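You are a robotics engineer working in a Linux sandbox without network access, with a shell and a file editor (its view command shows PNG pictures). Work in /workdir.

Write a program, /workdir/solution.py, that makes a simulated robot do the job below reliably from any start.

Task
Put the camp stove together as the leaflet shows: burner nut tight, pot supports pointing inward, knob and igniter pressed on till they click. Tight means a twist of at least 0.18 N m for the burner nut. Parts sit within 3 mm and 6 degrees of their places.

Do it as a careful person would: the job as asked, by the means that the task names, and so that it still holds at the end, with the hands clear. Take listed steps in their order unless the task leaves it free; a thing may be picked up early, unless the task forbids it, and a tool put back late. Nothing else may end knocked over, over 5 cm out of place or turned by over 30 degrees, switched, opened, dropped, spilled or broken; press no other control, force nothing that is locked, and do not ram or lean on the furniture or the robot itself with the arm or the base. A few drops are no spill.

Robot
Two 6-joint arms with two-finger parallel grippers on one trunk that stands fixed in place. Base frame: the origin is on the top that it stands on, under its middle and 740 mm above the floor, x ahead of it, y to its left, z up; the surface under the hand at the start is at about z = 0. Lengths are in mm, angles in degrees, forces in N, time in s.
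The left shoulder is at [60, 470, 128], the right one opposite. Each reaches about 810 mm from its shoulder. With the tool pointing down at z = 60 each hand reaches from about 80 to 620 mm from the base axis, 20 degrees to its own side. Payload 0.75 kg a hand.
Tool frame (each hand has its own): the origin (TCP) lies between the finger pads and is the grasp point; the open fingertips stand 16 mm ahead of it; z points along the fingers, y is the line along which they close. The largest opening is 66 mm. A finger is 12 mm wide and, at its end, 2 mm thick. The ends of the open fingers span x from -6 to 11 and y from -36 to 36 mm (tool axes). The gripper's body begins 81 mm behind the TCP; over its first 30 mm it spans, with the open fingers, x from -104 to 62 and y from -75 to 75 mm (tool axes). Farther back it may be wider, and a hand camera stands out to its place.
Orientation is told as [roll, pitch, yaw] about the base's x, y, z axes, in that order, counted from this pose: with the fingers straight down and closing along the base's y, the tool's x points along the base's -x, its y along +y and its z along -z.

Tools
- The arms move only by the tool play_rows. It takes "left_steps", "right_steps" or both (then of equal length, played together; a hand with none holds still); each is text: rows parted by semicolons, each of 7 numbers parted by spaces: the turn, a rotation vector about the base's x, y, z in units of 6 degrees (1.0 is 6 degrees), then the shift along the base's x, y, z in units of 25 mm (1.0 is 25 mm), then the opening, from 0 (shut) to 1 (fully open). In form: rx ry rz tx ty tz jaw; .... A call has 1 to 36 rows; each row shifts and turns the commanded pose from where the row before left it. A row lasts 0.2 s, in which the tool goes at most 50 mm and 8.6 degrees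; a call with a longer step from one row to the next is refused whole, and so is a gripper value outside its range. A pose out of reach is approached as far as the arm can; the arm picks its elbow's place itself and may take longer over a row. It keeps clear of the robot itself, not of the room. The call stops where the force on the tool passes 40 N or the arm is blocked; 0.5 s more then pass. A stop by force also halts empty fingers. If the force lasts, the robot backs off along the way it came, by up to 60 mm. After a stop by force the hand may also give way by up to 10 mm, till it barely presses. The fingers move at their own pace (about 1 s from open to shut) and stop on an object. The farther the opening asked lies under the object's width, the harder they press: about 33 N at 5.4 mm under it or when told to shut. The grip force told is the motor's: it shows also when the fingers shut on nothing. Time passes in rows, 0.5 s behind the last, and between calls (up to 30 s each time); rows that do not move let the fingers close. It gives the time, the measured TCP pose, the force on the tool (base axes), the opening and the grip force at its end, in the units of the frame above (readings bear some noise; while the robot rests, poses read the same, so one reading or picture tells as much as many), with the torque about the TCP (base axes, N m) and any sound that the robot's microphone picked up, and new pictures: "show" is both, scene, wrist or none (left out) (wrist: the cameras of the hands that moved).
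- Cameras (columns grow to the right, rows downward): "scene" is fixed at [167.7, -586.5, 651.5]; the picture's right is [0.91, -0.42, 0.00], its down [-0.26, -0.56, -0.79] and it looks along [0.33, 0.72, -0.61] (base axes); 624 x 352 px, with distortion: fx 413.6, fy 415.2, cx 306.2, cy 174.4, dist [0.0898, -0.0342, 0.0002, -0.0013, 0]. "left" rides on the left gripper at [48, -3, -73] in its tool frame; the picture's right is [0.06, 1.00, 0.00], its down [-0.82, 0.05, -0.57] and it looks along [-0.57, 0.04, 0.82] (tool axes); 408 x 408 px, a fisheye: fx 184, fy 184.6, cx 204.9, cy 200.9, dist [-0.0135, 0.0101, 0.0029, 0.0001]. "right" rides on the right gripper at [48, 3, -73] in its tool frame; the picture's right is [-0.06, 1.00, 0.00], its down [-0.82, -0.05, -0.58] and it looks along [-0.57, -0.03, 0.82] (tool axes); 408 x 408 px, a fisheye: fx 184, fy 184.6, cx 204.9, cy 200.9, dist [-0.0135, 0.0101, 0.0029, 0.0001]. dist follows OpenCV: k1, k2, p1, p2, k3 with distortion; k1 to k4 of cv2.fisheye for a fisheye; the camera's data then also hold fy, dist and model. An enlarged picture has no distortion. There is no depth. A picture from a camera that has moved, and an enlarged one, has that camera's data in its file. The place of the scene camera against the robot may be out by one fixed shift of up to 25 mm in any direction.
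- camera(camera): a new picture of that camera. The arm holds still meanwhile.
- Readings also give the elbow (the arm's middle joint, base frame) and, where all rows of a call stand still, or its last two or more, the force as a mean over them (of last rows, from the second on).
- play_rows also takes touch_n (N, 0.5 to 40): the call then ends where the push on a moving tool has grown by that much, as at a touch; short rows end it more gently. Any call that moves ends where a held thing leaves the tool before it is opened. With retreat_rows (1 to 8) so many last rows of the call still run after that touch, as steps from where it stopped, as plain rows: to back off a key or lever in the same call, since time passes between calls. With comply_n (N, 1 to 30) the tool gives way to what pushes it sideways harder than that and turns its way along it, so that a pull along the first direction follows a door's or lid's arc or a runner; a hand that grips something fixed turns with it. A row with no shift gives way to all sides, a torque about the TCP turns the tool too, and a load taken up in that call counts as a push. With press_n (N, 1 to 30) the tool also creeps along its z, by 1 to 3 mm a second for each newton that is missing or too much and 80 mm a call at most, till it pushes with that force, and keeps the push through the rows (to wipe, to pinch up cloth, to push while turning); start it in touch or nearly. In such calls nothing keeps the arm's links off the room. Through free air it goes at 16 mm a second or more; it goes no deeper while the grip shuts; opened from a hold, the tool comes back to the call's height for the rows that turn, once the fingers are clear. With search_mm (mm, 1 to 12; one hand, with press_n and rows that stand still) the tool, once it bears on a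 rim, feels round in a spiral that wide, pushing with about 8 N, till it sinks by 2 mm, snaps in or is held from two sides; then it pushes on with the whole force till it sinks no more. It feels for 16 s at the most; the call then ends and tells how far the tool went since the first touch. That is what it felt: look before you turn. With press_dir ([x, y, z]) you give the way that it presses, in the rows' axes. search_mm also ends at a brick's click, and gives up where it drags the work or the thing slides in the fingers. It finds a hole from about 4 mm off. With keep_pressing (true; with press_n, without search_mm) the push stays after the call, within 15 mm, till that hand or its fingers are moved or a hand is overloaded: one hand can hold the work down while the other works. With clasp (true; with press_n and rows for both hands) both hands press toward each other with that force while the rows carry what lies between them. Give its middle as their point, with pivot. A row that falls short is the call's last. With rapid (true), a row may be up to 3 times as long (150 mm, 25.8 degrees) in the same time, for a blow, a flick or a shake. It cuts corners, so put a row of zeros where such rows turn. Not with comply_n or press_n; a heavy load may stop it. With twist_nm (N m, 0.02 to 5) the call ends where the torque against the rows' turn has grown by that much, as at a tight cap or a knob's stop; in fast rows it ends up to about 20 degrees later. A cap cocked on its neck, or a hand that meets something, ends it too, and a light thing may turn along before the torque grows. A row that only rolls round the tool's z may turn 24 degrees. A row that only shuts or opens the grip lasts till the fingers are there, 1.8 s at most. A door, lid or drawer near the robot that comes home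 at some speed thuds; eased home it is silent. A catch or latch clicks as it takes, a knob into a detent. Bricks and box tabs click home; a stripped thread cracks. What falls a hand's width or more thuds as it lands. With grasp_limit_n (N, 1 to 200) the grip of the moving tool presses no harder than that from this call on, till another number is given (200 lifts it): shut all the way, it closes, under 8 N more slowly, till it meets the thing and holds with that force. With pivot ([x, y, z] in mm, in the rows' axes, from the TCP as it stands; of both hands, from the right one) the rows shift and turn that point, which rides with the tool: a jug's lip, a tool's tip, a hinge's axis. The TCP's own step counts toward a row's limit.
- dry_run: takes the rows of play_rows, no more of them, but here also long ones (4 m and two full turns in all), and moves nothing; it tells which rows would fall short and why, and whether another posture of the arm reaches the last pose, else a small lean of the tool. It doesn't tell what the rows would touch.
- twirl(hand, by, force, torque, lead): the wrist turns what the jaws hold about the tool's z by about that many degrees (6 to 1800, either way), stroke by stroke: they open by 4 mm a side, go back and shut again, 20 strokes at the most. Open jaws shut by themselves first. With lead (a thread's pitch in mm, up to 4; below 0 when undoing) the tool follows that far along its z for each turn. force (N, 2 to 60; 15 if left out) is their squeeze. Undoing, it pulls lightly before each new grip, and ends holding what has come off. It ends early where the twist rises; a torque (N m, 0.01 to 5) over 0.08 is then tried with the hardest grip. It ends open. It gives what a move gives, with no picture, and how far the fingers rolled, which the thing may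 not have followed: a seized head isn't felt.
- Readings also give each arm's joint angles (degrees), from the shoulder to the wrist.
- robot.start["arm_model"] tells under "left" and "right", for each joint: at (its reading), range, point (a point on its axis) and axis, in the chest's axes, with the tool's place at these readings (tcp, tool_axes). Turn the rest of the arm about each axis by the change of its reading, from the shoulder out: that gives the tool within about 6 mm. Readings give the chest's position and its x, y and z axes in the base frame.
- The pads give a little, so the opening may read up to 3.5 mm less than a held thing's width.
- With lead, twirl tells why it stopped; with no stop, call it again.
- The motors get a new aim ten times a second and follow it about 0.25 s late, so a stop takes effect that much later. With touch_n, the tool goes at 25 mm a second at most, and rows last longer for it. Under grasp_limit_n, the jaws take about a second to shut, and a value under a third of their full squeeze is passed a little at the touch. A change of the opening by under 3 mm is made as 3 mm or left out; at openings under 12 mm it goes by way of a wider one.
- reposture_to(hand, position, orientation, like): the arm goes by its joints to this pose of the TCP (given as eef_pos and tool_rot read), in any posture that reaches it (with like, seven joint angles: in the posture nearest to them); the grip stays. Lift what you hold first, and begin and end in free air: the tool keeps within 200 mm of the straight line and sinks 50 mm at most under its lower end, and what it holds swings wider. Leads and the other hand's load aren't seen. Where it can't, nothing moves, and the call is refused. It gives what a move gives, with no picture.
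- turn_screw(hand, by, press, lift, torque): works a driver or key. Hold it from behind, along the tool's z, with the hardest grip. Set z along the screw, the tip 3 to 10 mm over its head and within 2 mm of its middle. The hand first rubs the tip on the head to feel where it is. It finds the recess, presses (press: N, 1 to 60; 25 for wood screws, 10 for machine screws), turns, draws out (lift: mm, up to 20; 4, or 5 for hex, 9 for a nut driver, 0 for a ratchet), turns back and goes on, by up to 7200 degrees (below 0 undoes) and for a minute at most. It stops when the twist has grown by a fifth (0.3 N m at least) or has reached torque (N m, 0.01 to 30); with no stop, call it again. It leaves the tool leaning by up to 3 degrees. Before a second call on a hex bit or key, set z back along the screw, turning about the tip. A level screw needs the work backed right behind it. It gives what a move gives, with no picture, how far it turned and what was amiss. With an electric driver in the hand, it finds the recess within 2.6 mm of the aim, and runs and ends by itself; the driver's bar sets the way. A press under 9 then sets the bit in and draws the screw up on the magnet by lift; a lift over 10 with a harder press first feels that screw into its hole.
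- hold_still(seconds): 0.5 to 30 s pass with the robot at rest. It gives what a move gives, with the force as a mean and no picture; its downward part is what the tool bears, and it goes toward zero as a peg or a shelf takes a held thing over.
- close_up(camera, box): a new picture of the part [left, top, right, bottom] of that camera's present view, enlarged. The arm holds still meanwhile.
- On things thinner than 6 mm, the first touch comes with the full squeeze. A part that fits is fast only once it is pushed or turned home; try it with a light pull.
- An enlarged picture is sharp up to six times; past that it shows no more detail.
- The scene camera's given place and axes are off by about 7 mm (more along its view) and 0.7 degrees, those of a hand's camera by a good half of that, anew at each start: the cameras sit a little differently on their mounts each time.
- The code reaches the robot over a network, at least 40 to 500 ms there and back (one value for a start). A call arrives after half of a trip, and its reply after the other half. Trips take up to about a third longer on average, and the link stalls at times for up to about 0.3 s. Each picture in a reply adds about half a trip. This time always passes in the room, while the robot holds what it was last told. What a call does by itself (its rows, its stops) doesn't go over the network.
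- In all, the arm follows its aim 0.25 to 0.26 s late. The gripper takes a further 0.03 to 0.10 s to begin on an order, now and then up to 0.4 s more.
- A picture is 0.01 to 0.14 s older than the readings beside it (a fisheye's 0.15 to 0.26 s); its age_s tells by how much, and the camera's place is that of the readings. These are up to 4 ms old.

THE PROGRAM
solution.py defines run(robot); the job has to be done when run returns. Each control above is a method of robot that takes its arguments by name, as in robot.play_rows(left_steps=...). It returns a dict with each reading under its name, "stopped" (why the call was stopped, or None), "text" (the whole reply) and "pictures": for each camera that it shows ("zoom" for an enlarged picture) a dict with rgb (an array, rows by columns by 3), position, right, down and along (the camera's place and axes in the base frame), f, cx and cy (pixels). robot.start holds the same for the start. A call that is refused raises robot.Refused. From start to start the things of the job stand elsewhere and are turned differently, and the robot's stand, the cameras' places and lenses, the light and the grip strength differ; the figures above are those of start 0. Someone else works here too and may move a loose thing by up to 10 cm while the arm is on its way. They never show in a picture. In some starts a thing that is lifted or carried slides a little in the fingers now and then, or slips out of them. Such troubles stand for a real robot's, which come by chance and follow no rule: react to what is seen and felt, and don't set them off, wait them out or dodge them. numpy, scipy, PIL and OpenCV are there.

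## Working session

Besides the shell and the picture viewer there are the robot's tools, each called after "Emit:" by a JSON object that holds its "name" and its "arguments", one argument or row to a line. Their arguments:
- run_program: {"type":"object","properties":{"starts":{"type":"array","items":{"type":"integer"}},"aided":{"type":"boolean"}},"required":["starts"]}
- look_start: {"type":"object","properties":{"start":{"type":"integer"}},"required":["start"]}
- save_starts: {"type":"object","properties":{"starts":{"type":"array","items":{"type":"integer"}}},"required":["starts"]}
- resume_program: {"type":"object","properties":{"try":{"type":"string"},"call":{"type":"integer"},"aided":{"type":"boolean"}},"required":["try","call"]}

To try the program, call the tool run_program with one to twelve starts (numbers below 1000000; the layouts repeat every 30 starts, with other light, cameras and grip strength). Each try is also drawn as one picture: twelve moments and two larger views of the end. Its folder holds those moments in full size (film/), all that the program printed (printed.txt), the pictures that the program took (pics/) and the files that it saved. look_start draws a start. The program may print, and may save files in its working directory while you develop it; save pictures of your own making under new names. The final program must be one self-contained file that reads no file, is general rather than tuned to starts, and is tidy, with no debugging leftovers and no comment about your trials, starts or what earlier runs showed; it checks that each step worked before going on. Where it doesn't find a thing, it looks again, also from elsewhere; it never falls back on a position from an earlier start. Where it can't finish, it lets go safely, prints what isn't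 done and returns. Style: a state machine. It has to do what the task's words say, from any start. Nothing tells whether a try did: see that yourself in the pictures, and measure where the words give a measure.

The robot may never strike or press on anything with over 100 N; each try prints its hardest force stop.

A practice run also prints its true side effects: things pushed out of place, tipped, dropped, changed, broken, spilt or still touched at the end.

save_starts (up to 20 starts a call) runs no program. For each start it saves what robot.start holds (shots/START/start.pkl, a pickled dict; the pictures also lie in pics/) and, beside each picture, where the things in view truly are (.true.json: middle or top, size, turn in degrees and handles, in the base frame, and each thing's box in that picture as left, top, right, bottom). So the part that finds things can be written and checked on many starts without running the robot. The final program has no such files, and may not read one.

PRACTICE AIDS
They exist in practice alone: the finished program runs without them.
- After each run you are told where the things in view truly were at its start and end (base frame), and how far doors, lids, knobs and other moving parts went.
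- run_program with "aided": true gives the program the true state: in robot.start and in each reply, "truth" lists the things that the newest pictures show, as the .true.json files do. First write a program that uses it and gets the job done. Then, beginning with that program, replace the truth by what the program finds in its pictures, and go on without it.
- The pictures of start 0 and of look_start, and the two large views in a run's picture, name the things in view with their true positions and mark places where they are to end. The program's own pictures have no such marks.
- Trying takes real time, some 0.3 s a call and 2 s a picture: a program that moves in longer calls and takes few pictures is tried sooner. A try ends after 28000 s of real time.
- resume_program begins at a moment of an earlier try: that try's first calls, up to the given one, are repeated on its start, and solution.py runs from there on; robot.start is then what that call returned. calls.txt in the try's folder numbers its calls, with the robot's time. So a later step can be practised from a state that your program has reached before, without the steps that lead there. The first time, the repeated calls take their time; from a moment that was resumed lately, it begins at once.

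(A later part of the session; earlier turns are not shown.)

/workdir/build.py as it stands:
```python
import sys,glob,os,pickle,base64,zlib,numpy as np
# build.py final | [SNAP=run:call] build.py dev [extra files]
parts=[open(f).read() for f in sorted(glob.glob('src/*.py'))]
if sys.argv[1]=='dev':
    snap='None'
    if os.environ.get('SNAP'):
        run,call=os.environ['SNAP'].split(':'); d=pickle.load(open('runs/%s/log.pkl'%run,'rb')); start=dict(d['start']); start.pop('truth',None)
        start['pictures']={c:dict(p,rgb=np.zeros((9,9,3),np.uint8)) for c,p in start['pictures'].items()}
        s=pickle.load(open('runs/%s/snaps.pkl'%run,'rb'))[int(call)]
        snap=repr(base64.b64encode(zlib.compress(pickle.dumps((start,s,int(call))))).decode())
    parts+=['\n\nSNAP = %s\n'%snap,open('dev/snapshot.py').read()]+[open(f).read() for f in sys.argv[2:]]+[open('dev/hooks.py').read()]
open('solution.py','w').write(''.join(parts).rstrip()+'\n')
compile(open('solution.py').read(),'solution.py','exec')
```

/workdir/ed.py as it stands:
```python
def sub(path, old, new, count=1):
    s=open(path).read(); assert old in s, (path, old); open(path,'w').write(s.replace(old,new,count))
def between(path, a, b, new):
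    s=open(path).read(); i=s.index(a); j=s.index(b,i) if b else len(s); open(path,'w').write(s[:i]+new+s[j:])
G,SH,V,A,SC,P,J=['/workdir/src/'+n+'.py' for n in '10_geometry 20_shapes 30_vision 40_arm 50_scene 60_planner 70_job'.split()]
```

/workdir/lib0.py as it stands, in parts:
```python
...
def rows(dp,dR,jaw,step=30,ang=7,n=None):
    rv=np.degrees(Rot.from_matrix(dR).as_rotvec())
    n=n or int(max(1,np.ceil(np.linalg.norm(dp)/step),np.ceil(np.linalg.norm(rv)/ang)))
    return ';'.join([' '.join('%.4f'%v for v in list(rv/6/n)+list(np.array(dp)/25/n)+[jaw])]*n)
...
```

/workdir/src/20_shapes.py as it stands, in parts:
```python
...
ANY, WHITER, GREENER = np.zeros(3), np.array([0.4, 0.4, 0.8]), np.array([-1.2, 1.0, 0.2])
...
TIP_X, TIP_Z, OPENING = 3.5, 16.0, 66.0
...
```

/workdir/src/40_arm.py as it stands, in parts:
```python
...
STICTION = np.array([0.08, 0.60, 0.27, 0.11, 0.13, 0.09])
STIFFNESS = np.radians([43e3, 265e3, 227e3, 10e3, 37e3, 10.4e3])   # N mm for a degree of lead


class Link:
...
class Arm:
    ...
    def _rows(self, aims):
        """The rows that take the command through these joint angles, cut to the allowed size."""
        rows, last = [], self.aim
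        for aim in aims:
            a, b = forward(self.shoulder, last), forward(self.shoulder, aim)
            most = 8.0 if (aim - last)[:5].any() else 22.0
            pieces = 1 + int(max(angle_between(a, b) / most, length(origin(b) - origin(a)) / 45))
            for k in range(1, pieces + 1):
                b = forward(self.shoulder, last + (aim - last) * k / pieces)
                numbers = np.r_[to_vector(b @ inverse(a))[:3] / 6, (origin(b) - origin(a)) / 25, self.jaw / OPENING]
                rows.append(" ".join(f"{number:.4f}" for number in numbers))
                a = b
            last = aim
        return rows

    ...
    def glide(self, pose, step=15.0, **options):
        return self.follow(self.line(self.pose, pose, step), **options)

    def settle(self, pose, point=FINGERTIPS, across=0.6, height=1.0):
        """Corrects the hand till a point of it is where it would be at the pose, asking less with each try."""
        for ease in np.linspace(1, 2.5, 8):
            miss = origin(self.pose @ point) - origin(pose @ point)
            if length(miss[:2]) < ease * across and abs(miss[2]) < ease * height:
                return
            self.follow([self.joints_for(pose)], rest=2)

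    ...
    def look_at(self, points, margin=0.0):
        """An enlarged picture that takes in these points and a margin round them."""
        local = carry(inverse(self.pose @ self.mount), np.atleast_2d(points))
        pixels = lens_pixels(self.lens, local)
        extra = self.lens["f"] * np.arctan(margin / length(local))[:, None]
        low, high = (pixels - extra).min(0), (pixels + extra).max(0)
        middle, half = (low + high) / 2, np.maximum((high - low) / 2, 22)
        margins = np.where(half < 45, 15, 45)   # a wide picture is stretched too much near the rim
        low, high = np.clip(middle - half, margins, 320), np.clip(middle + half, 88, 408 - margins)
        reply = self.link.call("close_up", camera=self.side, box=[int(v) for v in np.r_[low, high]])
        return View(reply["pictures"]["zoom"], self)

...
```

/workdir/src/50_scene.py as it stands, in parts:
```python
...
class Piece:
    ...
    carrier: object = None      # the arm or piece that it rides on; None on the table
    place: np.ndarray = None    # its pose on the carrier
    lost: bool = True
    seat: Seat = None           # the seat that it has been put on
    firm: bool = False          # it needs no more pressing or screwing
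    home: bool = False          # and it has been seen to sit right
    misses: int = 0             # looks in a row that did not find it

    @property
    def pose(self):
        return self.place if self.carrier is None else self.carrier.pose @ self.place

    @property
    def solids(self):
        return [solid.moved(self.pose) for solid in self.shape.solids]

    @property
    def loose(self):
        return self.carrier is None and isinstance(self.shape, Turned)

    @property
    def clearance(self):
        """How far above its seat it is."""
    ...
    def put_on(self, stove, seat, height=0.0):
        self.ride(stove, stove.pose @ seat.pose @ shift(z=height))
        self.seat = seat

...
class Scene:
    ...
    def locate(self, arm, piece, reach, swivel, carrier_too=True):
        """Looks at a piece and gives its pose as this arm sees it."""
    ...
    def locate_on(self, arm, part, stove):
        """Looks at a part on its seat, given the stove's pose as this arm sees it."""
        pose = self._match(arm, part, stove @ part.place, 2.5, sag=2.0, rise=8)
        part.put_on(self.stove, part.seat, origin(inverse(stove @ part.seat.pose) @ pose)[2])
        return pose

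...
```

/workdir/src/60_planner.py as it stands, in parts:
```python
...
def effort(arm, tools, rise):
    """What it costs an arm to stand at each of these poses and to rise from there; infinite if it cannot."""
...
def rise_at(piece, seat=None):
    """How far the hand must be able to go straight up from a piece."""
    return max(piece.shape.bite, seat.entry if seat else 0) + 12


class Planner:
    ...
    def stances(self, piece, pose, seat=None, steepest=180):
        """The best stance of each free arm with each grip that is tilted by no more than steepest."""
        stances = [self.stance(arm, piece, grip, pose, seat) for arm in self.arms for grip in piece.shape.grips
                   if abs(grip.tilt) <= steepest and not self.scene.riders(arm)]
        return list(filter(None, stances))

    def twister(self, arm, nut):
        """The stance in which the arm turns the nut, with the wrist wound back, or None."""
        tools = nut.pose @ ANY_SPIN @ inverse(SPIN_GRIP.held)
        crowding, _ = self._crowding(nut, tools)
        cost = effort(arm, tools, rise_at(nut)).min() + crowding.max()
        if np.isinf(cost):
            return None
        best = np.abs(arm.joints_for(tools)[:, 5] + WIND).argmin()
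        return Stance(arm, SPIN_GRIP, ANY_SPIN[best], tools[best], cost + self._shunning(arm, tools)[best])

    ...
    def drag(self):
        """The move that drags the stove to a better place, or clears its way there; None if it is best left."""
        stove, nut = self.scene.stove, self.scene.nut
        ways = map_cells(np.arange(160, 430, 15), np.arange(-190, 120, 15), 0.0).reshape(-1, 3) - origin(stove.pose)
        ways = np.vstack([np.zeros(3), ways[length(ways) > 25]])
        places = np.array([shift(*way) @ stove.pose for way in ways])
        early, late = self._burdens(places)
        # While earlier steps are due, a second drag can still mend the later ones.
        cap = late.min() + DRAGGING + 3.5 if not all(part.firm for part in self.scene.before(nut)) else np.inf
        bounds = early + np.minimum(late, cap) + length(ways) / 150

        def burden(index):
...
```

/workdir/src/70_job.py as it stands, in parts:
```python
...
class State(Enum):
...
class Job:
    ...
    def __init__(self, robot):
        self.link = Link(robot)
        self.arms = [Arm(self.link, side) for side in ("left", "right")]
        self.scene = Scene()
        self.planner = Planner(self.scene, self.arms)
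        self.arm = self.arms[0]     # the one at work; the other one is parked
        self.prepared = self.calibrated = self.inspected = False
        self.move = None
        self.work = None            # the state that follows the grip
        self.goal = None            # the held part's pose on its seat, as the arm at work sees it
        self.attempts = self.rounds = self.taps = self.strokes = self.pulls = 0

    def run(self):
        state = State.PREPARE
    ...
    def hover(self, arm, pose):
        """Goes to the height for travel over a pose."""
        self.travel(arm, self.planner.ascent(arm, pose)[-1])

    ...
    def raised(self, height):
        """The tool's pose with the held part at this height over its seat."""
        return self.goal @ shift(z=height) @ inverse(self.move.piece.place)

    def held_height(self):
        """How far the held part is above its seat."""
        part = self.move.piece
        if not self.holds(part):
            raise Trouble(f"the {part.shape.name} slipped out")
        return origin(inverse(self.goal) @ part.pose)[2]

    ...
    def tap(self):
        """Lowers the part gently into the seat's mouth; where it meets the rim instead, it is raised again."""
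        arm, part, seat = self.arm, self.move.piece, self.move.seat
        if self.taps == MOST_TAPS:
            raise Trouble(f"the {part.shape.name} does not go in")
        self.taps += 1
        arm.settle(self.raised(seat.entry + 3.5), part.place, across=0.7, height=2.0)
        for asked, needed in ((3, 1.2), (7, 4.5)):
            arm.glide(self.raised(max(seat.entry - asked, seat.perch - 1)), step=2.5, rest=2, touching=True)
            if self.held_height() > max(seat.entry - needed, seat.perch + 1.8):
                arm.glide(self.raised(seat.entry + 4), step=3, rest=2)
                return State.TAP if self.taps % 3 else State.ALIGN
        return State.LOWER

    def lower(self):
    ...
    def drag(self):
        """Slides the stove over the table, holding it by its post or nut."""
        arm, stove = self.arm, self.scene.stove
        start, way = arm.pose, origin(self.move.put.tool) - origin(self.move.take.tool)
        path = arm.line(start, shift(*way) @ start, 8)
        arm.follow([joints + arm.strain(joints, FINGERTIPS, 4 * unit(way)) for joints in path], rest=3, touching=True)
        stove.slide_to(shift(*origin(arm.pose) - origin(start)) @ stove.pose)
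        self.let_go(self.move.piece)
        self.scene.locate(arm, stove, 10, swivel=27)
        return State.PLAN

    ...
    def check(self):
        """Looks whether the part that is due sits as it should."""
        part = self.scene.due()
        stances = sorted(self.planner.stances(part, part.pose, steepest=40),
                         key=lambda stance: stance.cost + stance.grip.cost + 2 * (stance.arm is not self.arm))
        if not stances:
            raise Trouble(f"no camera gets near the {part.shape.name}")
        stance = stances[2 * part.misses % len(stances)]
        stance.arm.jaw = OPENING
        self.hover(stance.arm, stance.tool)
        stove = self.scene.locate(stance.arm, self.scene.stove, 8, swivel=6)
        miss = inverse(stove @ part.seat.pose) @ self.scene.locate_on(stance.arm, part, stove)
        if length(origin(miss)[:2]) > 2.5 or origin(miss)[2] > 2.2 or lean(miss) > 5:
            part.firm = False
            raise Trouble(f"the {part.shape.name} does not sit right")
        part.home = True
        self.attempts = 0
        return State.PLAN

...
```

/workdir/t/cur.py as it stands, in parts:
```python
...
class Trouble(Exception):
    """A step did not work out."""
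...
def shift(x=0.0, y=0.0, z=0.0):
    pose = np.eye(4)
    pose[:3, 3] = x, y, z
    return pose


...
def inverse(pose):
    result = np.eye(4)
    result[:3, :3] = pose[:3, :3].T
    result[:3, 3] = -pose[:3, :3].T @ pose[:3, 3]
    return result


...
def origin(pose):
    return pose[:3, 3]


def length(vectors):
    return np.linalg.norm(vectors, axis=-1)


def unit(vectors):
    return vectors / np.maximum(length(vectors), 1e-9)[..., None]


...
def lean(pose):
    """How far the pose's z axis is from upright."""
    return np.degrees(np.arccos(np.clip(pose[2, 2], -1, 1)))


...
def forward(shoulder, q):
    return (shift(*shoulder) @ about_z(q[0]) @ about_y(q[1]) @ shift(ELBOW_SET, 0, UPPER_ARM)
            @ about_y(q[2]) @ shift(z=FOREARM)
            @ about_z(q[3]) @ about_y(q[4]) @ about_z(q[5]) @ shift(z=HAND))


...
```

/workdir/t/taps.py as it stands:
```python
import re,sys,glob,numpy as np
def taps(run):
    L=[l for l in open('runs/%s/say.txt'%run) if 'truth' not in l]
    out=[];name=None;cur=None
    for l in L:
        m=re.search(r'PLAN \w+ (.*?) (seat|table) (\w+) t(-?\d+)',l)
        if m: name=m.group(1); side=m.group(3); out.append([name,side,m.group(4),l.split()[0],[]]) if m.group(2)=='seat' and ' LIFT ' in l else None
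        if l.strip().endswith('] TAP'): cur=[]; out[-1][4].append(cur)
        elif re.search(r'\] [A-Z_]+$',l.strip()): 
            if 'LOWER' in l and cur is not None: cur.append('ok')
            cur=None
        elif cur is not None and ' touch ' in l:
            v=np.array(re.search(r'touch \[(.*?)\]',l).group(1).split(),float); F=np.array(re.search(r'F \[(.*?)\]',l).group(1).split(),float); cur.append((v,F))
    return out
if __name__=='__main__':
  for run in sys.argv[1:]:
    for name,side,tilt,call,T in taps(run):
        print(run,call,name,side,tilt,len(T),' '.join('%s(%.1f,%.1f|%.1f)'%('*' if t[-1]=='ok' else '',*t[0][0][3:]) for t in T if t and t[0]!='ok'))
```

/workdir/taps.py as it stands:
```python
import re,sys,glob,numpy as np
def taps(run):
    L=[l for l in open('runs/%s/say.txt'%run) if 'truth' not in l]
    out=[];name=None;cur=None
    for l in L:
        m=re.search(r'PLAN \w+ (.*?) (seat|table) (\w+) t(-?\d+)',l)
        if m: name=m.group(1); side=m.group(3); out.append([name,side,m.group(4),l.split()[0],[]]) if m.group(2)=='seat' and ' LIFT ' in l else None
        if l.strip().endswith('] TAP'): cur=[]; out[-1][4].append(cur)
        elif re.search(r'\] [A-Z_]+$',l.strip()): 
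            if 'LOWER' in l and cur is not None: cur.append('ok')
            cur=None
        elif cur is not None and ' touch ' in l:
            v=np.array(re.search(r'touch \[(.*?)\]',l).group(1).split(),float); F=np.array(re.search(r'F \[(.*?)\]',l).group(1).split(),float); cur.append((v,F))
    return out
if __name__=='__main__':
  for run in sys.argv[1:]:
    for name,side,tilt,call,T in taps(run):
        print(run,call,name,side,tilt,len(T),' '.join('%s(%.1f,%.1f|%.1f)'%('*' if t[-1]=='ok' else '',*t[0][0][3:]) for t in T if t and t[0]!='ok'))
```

View /workdir/t/m.png

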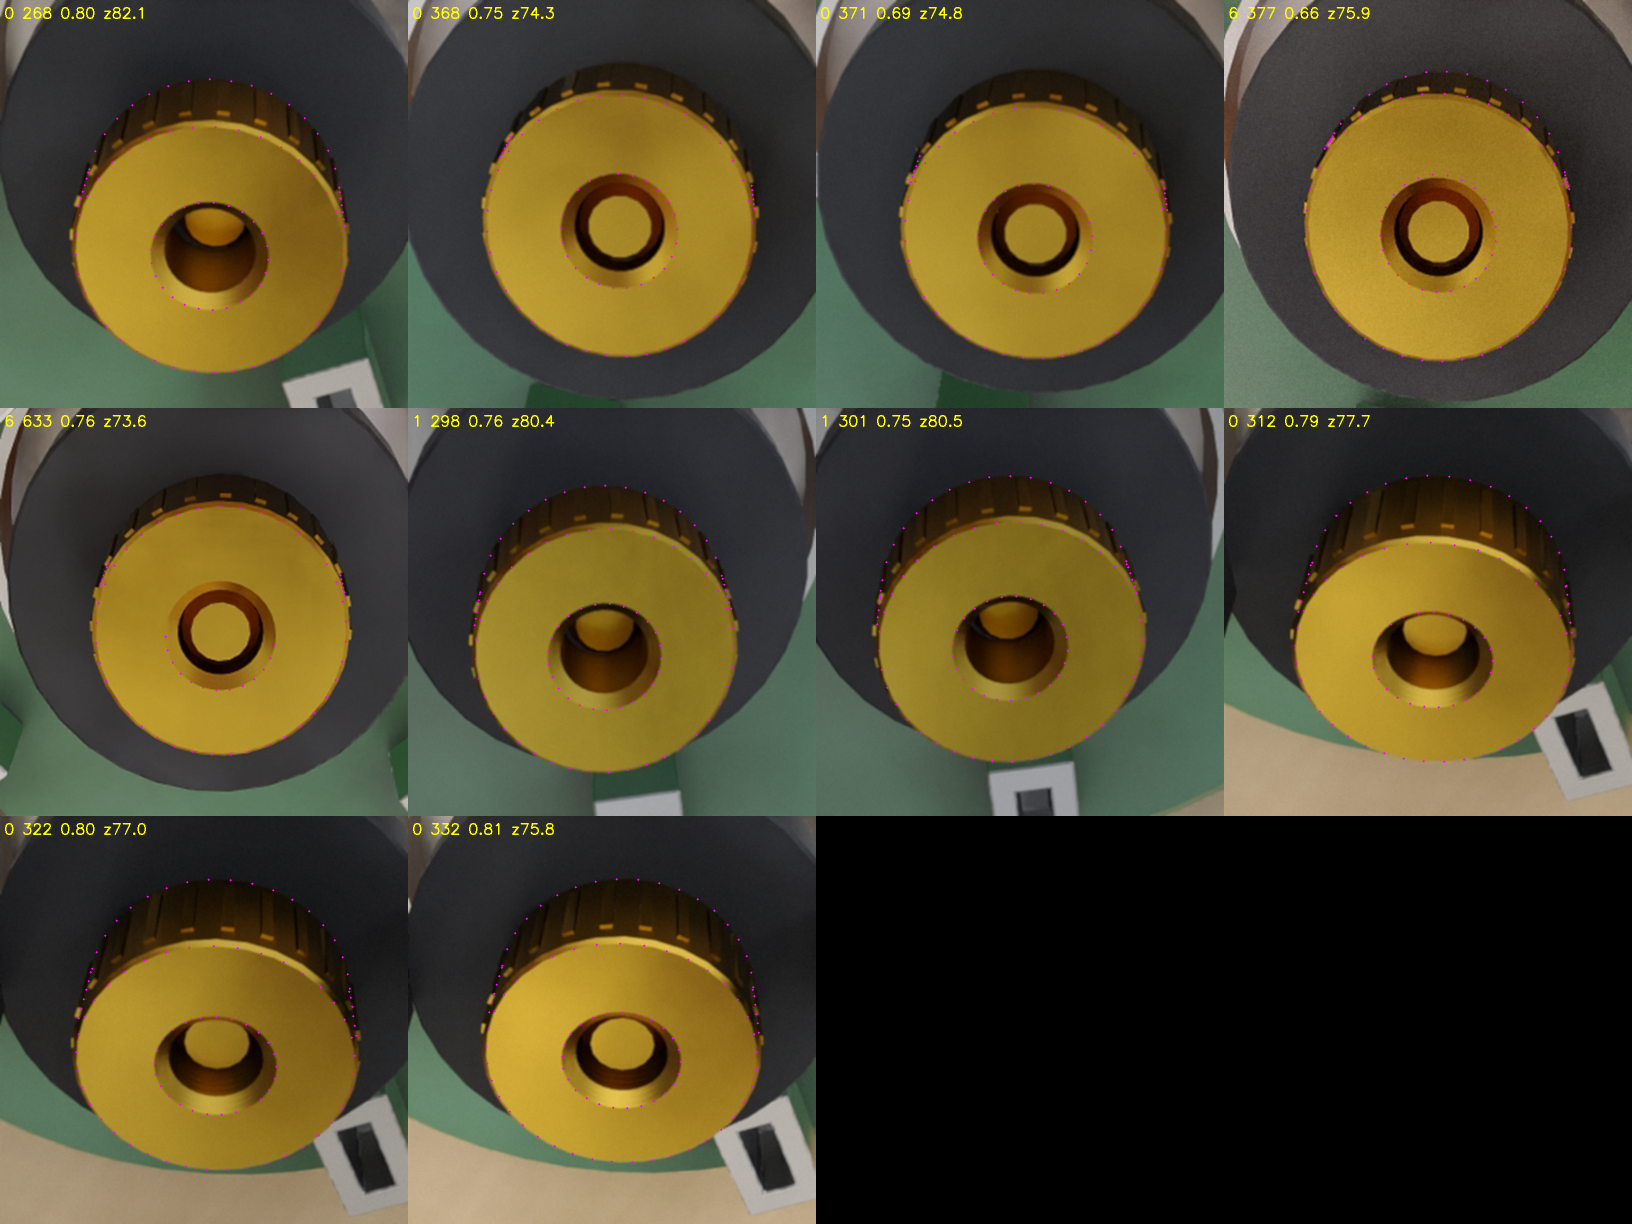

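```bash
cd /workdir
python3 - <<'EOF'
from ed import *
sub(A,'''STIFFNESS = np.radians([43e3, 265e3, 227e3, 10e3, 37e3, 10.4e3])   # N mm for a degree of lead
''','''STIFFNESS = np.radians([43e3, 265e3, 227e3, 10e3, 37e3, 10.4e3])   # N mm for a degree of lead
SAG = np.array([0, 1.3, 0, 0, 0, 0])    # how far the joints hang below their commands
''')
sub(A,'''            a, b = forward(self.shoulder, last), forward(self.shoulder, aim)
''','''            a, b = forward(self.shoulder, last - SAG), forward(self.shoulder, aim - SAG)
''')
sub(A,'''forward(self.shoulder, last + (aim - last) * k / pieces)''','''forward(self.shoulder, last + (aim - last) * k / pieces - SAG)''')
sub(A,'''    @property
    def twist(self):''','''    @property
    def push(self):
        """The force with which the hand bears down, friction included."""
        return self.link.readings[self.side + "_force"][2]

    @property
    def twist(self):''')
sub(A,"np.maximum((high - low) / 2, 22)","np.maximum((high - low) / 2, 34)")
sub(SC,"stove.pose @ seat.pose @ shift(z=height))","stove.pose @ seat.pose @ shift(z=max(height, 0)))")
sub(P,'''    def twister(self''','''    def viewpoints(self, part, favourite):
        """Arms and the poses from above which they can look at a part on the stove, the easiest first."""
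        options = []
        for arm in self.arms:
            for grip in part.shape.grips:
                tools = part.pose @ part.shape.spins[::5] @ inverse(grip.held)
                costs = effort(arm, tools, rise_at(part)) + grip.cost + 2 * (arm is not favourite)
                options += [(cost, arm, tool) for cost, tool in zip(costs, tools) if cost < 12 and abs(grip.tilt) < 40]
        return [option[1:] for option in sorted(options, key=lambda option: option[0])]

    def twister(self''')
sub(P,"np.arange(160, 430, 15)","np.arange(175, 430, 15)")
sub(J,'''        stances = sorted(self.planner.stances(part, part.pose, steepest=40),
                         key=lambda stance: stance.cost + stance.grip.cost + 2 * (stance.arm is not self.arm))
        if not stances:
            raise Trouble(f"no camera gets near the {part.shape.name}")
        stance = stances[2 * part.misses % len(stances)]
        stance.arm.jaw = OPENING
        self.hover(stance.arm, stance.tool)
        stove = self.scene.locate(stance.arm, self.scene.stove, 8, swivel=6)
        miss = inverse(stove @ part.seat.pose) @ self.scene.locate_on(stance.arm, part, stove)
        if length(origin(miss)[:2]) > 2.5 or origin(miss)[2] > 2.2 or lean(miss) > 5:
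''','''        viewpoints = self.planner.viewpoints(part, self.arm)
        if not viewpoints:
            raise Trouble(f"no camera gets near the {part.shape.name}")
        arm, tool = viewpoints[3 * part.misses % len(viewpoints)]
        arm.jaw = OPENING
        self.hover(arm, tool)
        stove = self.scene.locate(arm, self.scene.stove, 8, swivel=6)
        miss = inverse(stove @ part.seat.pose) @ self.scene.locate_on(arm, part, stove)
        if length(origin(miss)[:2]) > 2.5 or origin(miss)[2] > 2.8 or lean(miss) > 5:
''')
sub(J,"4 * unit(way)","2 * unit(way)")
sub(J,'''        arm.settle(self.raised(seat.entry + 3.5), part.place, across=0.7, height=2.0)
        for asked, needed in ((3, 1.2), (7, 4.5)):
            arm.glide(self.raised(max(seat.entry - asked, seat.perch - 1)), step=2.5, rest=2, touching=True)
            if self.held_height() > max(seat.entry - needed, seat.perch + 1.8):
                arm.glide(self.raised(seat.entry + 4), step=3, rest=2)
                return State.TAP if self.taps % 3 else State.ALIGN
        return State.LOWER
''','''        against = shift(*-self.drift)
        arm.settle(against @ self.raised(seat.entry + 3.5), part.place, across=0.7, height=2.0)
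        for depth in (3, 7):
            arm.glide(against @ self.raised(max(seat.entry - depth, seat.perch - 1)), step=2.5, rest=2, touching=True)
            if self.held_height() > seat.entry - 1.2 and arm.push > 4.5:
                break
        if self.held_height() < max(seat.entry - 3.5, seat.perch + 1.8):
            return State.LOWER
        self.drift = 0.9 * self.drift + (0.35, 0.35, 0) * (origin(part.pose) - origin(self.goal))
        arm.glide(shift(*-self.drift) @ self.raised(seat.entry + 4), step=3, rest=2)
        return State.TAP if self.taps % 3 else State.ALIGN
''')
sub(J,'''        self.taps = self.strokes = self.pulls = 0
        return''','''        self.taps = self.strokes = self.pulls = 0
        self.drift = np.zeros(3)
        return''')
sub(J,'''        self.attempts = self.rounds''','''        self.drift = np.zeros(3)    # how far the hand tends to stray on its way down to the seat
        self.attempts = self.rounds''')
EOF
python3 build.py dev
```

```text
(no output)
```

Emit:
{"name": "run_program", "arguments": {
  "starts": [1,3,4],
  "aided": true
}}

```text
start 1: the program ran to its end; ended at 1989 s after 801 calls; force stops 0; side effects: none; picture: runs/018_start1/film.png
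truly, at the start (base frame, mm): camp stove base middle [371.0, -90.0, 43.0], turned 98.0 degrees; brass air collar middle [421.0, 230.0, 9.0], turned -23.0 degrees; wind guard middle [367.0, 101.0, 7.0], turned -114.0 degrees; copper burner head middle [578.0, -150.0, 12.0], turned -117.0 degrees; flame disc middle [468.0, 142.0, 5.0], turned 157.0 degrees; pot support middle [368.0, -285.0, 43.0], turned 86.0 degrees; pot support middle [364.0, -353.0, 43.0], turned -94.0 degrees; pot support middle [433.0, -289.0, 43.0], turned 86.0 degrees; pot support middle [429.0, -357.0, 43.0], turned -94.0 degrees; burner nut middle [487.0, 81.0, 6.0], turned -171.0 degrees; red gas knob middle [568.0, 158.0, 10.0], turned -53.0 degrees; push igniter middle [274.0, -286.0, 10.0], turned -55.0 degrees; slotted wooden block middle [431.0, -323.0, 10.0], turned -94.0 degrees; leaflet middle [717.0, -138.0, 133.0], turned -91.0 degrees
truly, at the end (base frame, mm): camp stove base middle [291.0, -26.0, 43.0], turned 88.0 degrees; brass air collar middle [268.0, -25.0, 31.0], turned -46.0 degrees; wind guard middle [268.0, -25.0, 46.0], turned -136.0 degrees; copper burner head middle [268.0, -26.0, 54.0], turned -78.0 degrees; flame disc middle [268.0, -25.0, 70.0], turned 123.0 degrees; pot support middle [303.0, 8.0, 61.0], turned 43.0 degrees; pot support middle [232.0, -59.0, 61.0], turned -137.0 degrees; pot support middle [234.0, 10.0, 61.0], turned 133.0 degrees; pot support middle [302.0, -62.0, 61.0], turned -47.0 degrees; burner nut middle [268.0, -26.0, 81.0], turned -176.0 degrees; red gas knob middle [568.0, 158.0, 10.0], turned -53.0 degrees; push igniter middle [274.0, -286.0, 10.0], turned -55.0 degrees; slotted wooden block middle [430.0, -323.0, 10.0], turned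 -93.0 degrees
[87] grip: the air collar is not seen where it was
[106] grip: the air collar is not seen where it was
[139] grip: the air collar is not seen where it was
[156] grip: the air collar is not seen where it was
[595] plan: no hand can bring the igniter home
[635] plan: no hand can bring the igniter home
[675] plan: no hand can bring the igniter home
[716] plan: no hand can bring the igniter home
[756] plan: no hand can bring the igniter home
[797] plan: no hand can bring the igniter home
[801] Not done: igniter, gas knob.
cpu 432 s, 801 calls

start 3: the program ran to its end; ended at 490 s after 180 calls; force stops 0; side effects: none; picture: runs/018_start3/film.png
truly, at the start (base frame, mm): camp stove base middle [209.0, 90.0, 43.0], turned 94.0 degrees; brass air collar middle [280.0, 333.0, 9.0], turned -36.0 degrees; wind guard middle [405.0, 417.0, 7.0], turned 68.0 degrees; copper burner head middle [403.0, 141.0, 12.0], turned -111.0 degrees; flame disc middle [251.0, 433.0, 5.0], turned 56.0 degrees; pot support middle [232.0, -125.0, 43.0], turned 93.0 degrees; pot support middle [235.0, -193.0, 43.0], turned -87.0 degrees; pot support middle [297.0, -122.0, 43.0], turned 93.0 degrees; pot support middle [300.0, -190.0, 43.0], turned -87.0 degrees; burner nut middle [288.0, 222.0, 6.0], turned 60.0 degrees; red gas knob middle [374.0, 229.0, 10.0], turned -91.0 degrees; push igniter middle [61.0, -229.0, 10.0], turned 74.0 degrees; slotted wooden block middle [298.0, -156.0, 10.0], turned -87.0 degrees; leaflet middle [571.0, 70.0, 133.0], turned -93.0 degrees
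truly, at the end (base frame, mm): camp stove base middle [209.0, 90.0, 43.0], turned 94.0 degrees; brass air collar middle [280.0, 333.0, 9.0], turned -36.0 degrees; wind guard middle [405.0, 417.0, 7.0], turned 68.0 degrees; copper burner head middle [403.0, 141.0, 12.0], turned -111.0 degrees; flame disc middle [251.0, 433.0, 5.0], turned 56.0 degrees; pot support middle [232.0, -125.0, 43.0], turned 93.0 degrees; pot support middle [235.0, -193.0, 43.0], turned -87.0 degrees; pot support middle [297.0, -122.0, 43.0], turned 93.0 degrees; pot support middle [300.0, -190.0, 43.0], turned -87.0 degrees; burner nut middle [288.0, 222.0, 6.0], turned 60.0 degrees; red gas knob middle [374.0, 229.0, 10.0], turned -91.0 degrees; push igniter middle [61.0, -229.0, 10.0], turned 74.0 degrees; slotted wooden block middle [298.0, -156.0, 10.0], turned -87.0 degrees; spare gas cartridge middle [600.0, -420.0, 51.0], turned -69.0 degrees
[22] calibrate: the stove is not where it was
[44] calibrate: the stove is not where it was
[66] calibrate: the stove is not where it was
[88] calibrate: the stove is not where it was
[110] calibrate: the stove is not where it was
[132] calibrate: the stove is not where it was
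[154] calibrate: the stove is not where it was
[176] calibrate: the stove is not where it was
[180] Not done: air collar, wind guard, burner head, flame disc, burner nut, pot support, pot support, pot support, pot support, igniter, gas knob.
cpu 95 s, 180 calls

start 4: the program ran to its end; ended at 2402 s after 1478 calls; force stops 0; side effects: none; picture: runs/018_start4/film.png
truly, at the start (base frame, mm): camp stove base middle [209.0, 118.0, 43.0], turned 28.0 degrees; brass air collar middle [329.0, 310.0, 9.0], turned 175.0 degrees; wind guard middle [450.0, 282.0, 7.0], turned -58.0 degrees; copper burner head middle [383.0, 76.0, 12.0], turned -50.0 degrees; flame disc middle [303.0, 385.0, 5.0], turned 165.0 degrees; pot support middle [359.0, -141.0, 43.0], turned 76.0 degrees; pot support middle [343.0, -207.0, 43.0], turned -104.0 degrees; pot support middle [423.0, -156.0, 43.0], turned 76.0 degrees; pot support middle [407.0, -222.0, 43.0], turned -104.0 degrees; burner nut middle [616.0, 339.0, 6.0], turned 18.0 degrees; red gas knob middle [445.0, 358.0, 10.0], turned -44.0 degrees; push igniter middle [324.0, -56.0, 10.0], turned -8.0 degrees; slotted wooden block middle [415.0, -189.0, 10.0], turned -104.0 degrees; leaflet middle [706.0, 52.0, 133.0], turned -97.0 degrees
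truly, at the end (base frame, mm): camp stove base middle [197.0, 38.0, 43.0], turned 32.0 degrees; brass air collar middle [185.0, 58.0, 31.0], turned 146.0 degrees; wind guard middle [186.0, 58.0, 46.0], turned -48.0 degrees; copper burner head middle [185.0, 58.0, 54.0], turned -20.0 degrees; flame disc middle [185.0, 58.0, 70.0], turned 162.0 degrees; pot support middle [196.0, 106.0, 61.0], turned 77.0 degrees; pot support middle [174.0, 10.0, 61.0], turned -104.0 degrees; pot support middle [233.0, 46.0, 61.0], turned -13.0 degrees; pot support middle [138.0, 69.0, 61.0], turned 167.0 degrees; burner nut middle [185.0, 58.0, 81.0], turned 16.0 degrees; red gas knob middle [264.0, -16.0, 31.0], turned -81.0 degrees; push igniter middle [215.0, -46.0, 24.0], turned -76.0 degrees; slotted wooden block middle [411.0, -192.0, 10.0], turned -103.0 degrees
[84] drag: the stove base is not seen where it was
[455] check: the pot support does not sit right
[476] check: the pot support does not sit right
[496] check: the pot support does not sit right
[516] check: the pot support does not sit right
[612] tap: the pot support does not go in
[697] tap: the pot support does not go in
[775] tap: the pot support does not go in
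[849] tap: the pot support does not go in
[928] tap: the pot support does not go in
[1008] tap: the pot support does not go in
[1091] tap: the pot support does not go in
[1178] tap: the pot support does not go in
[1256] tap: the pot support does not go in
[1411] grip: the gas knob is not seen where it was
[1478] The stove is put together.
cpu 231 s, 1478 calls
```

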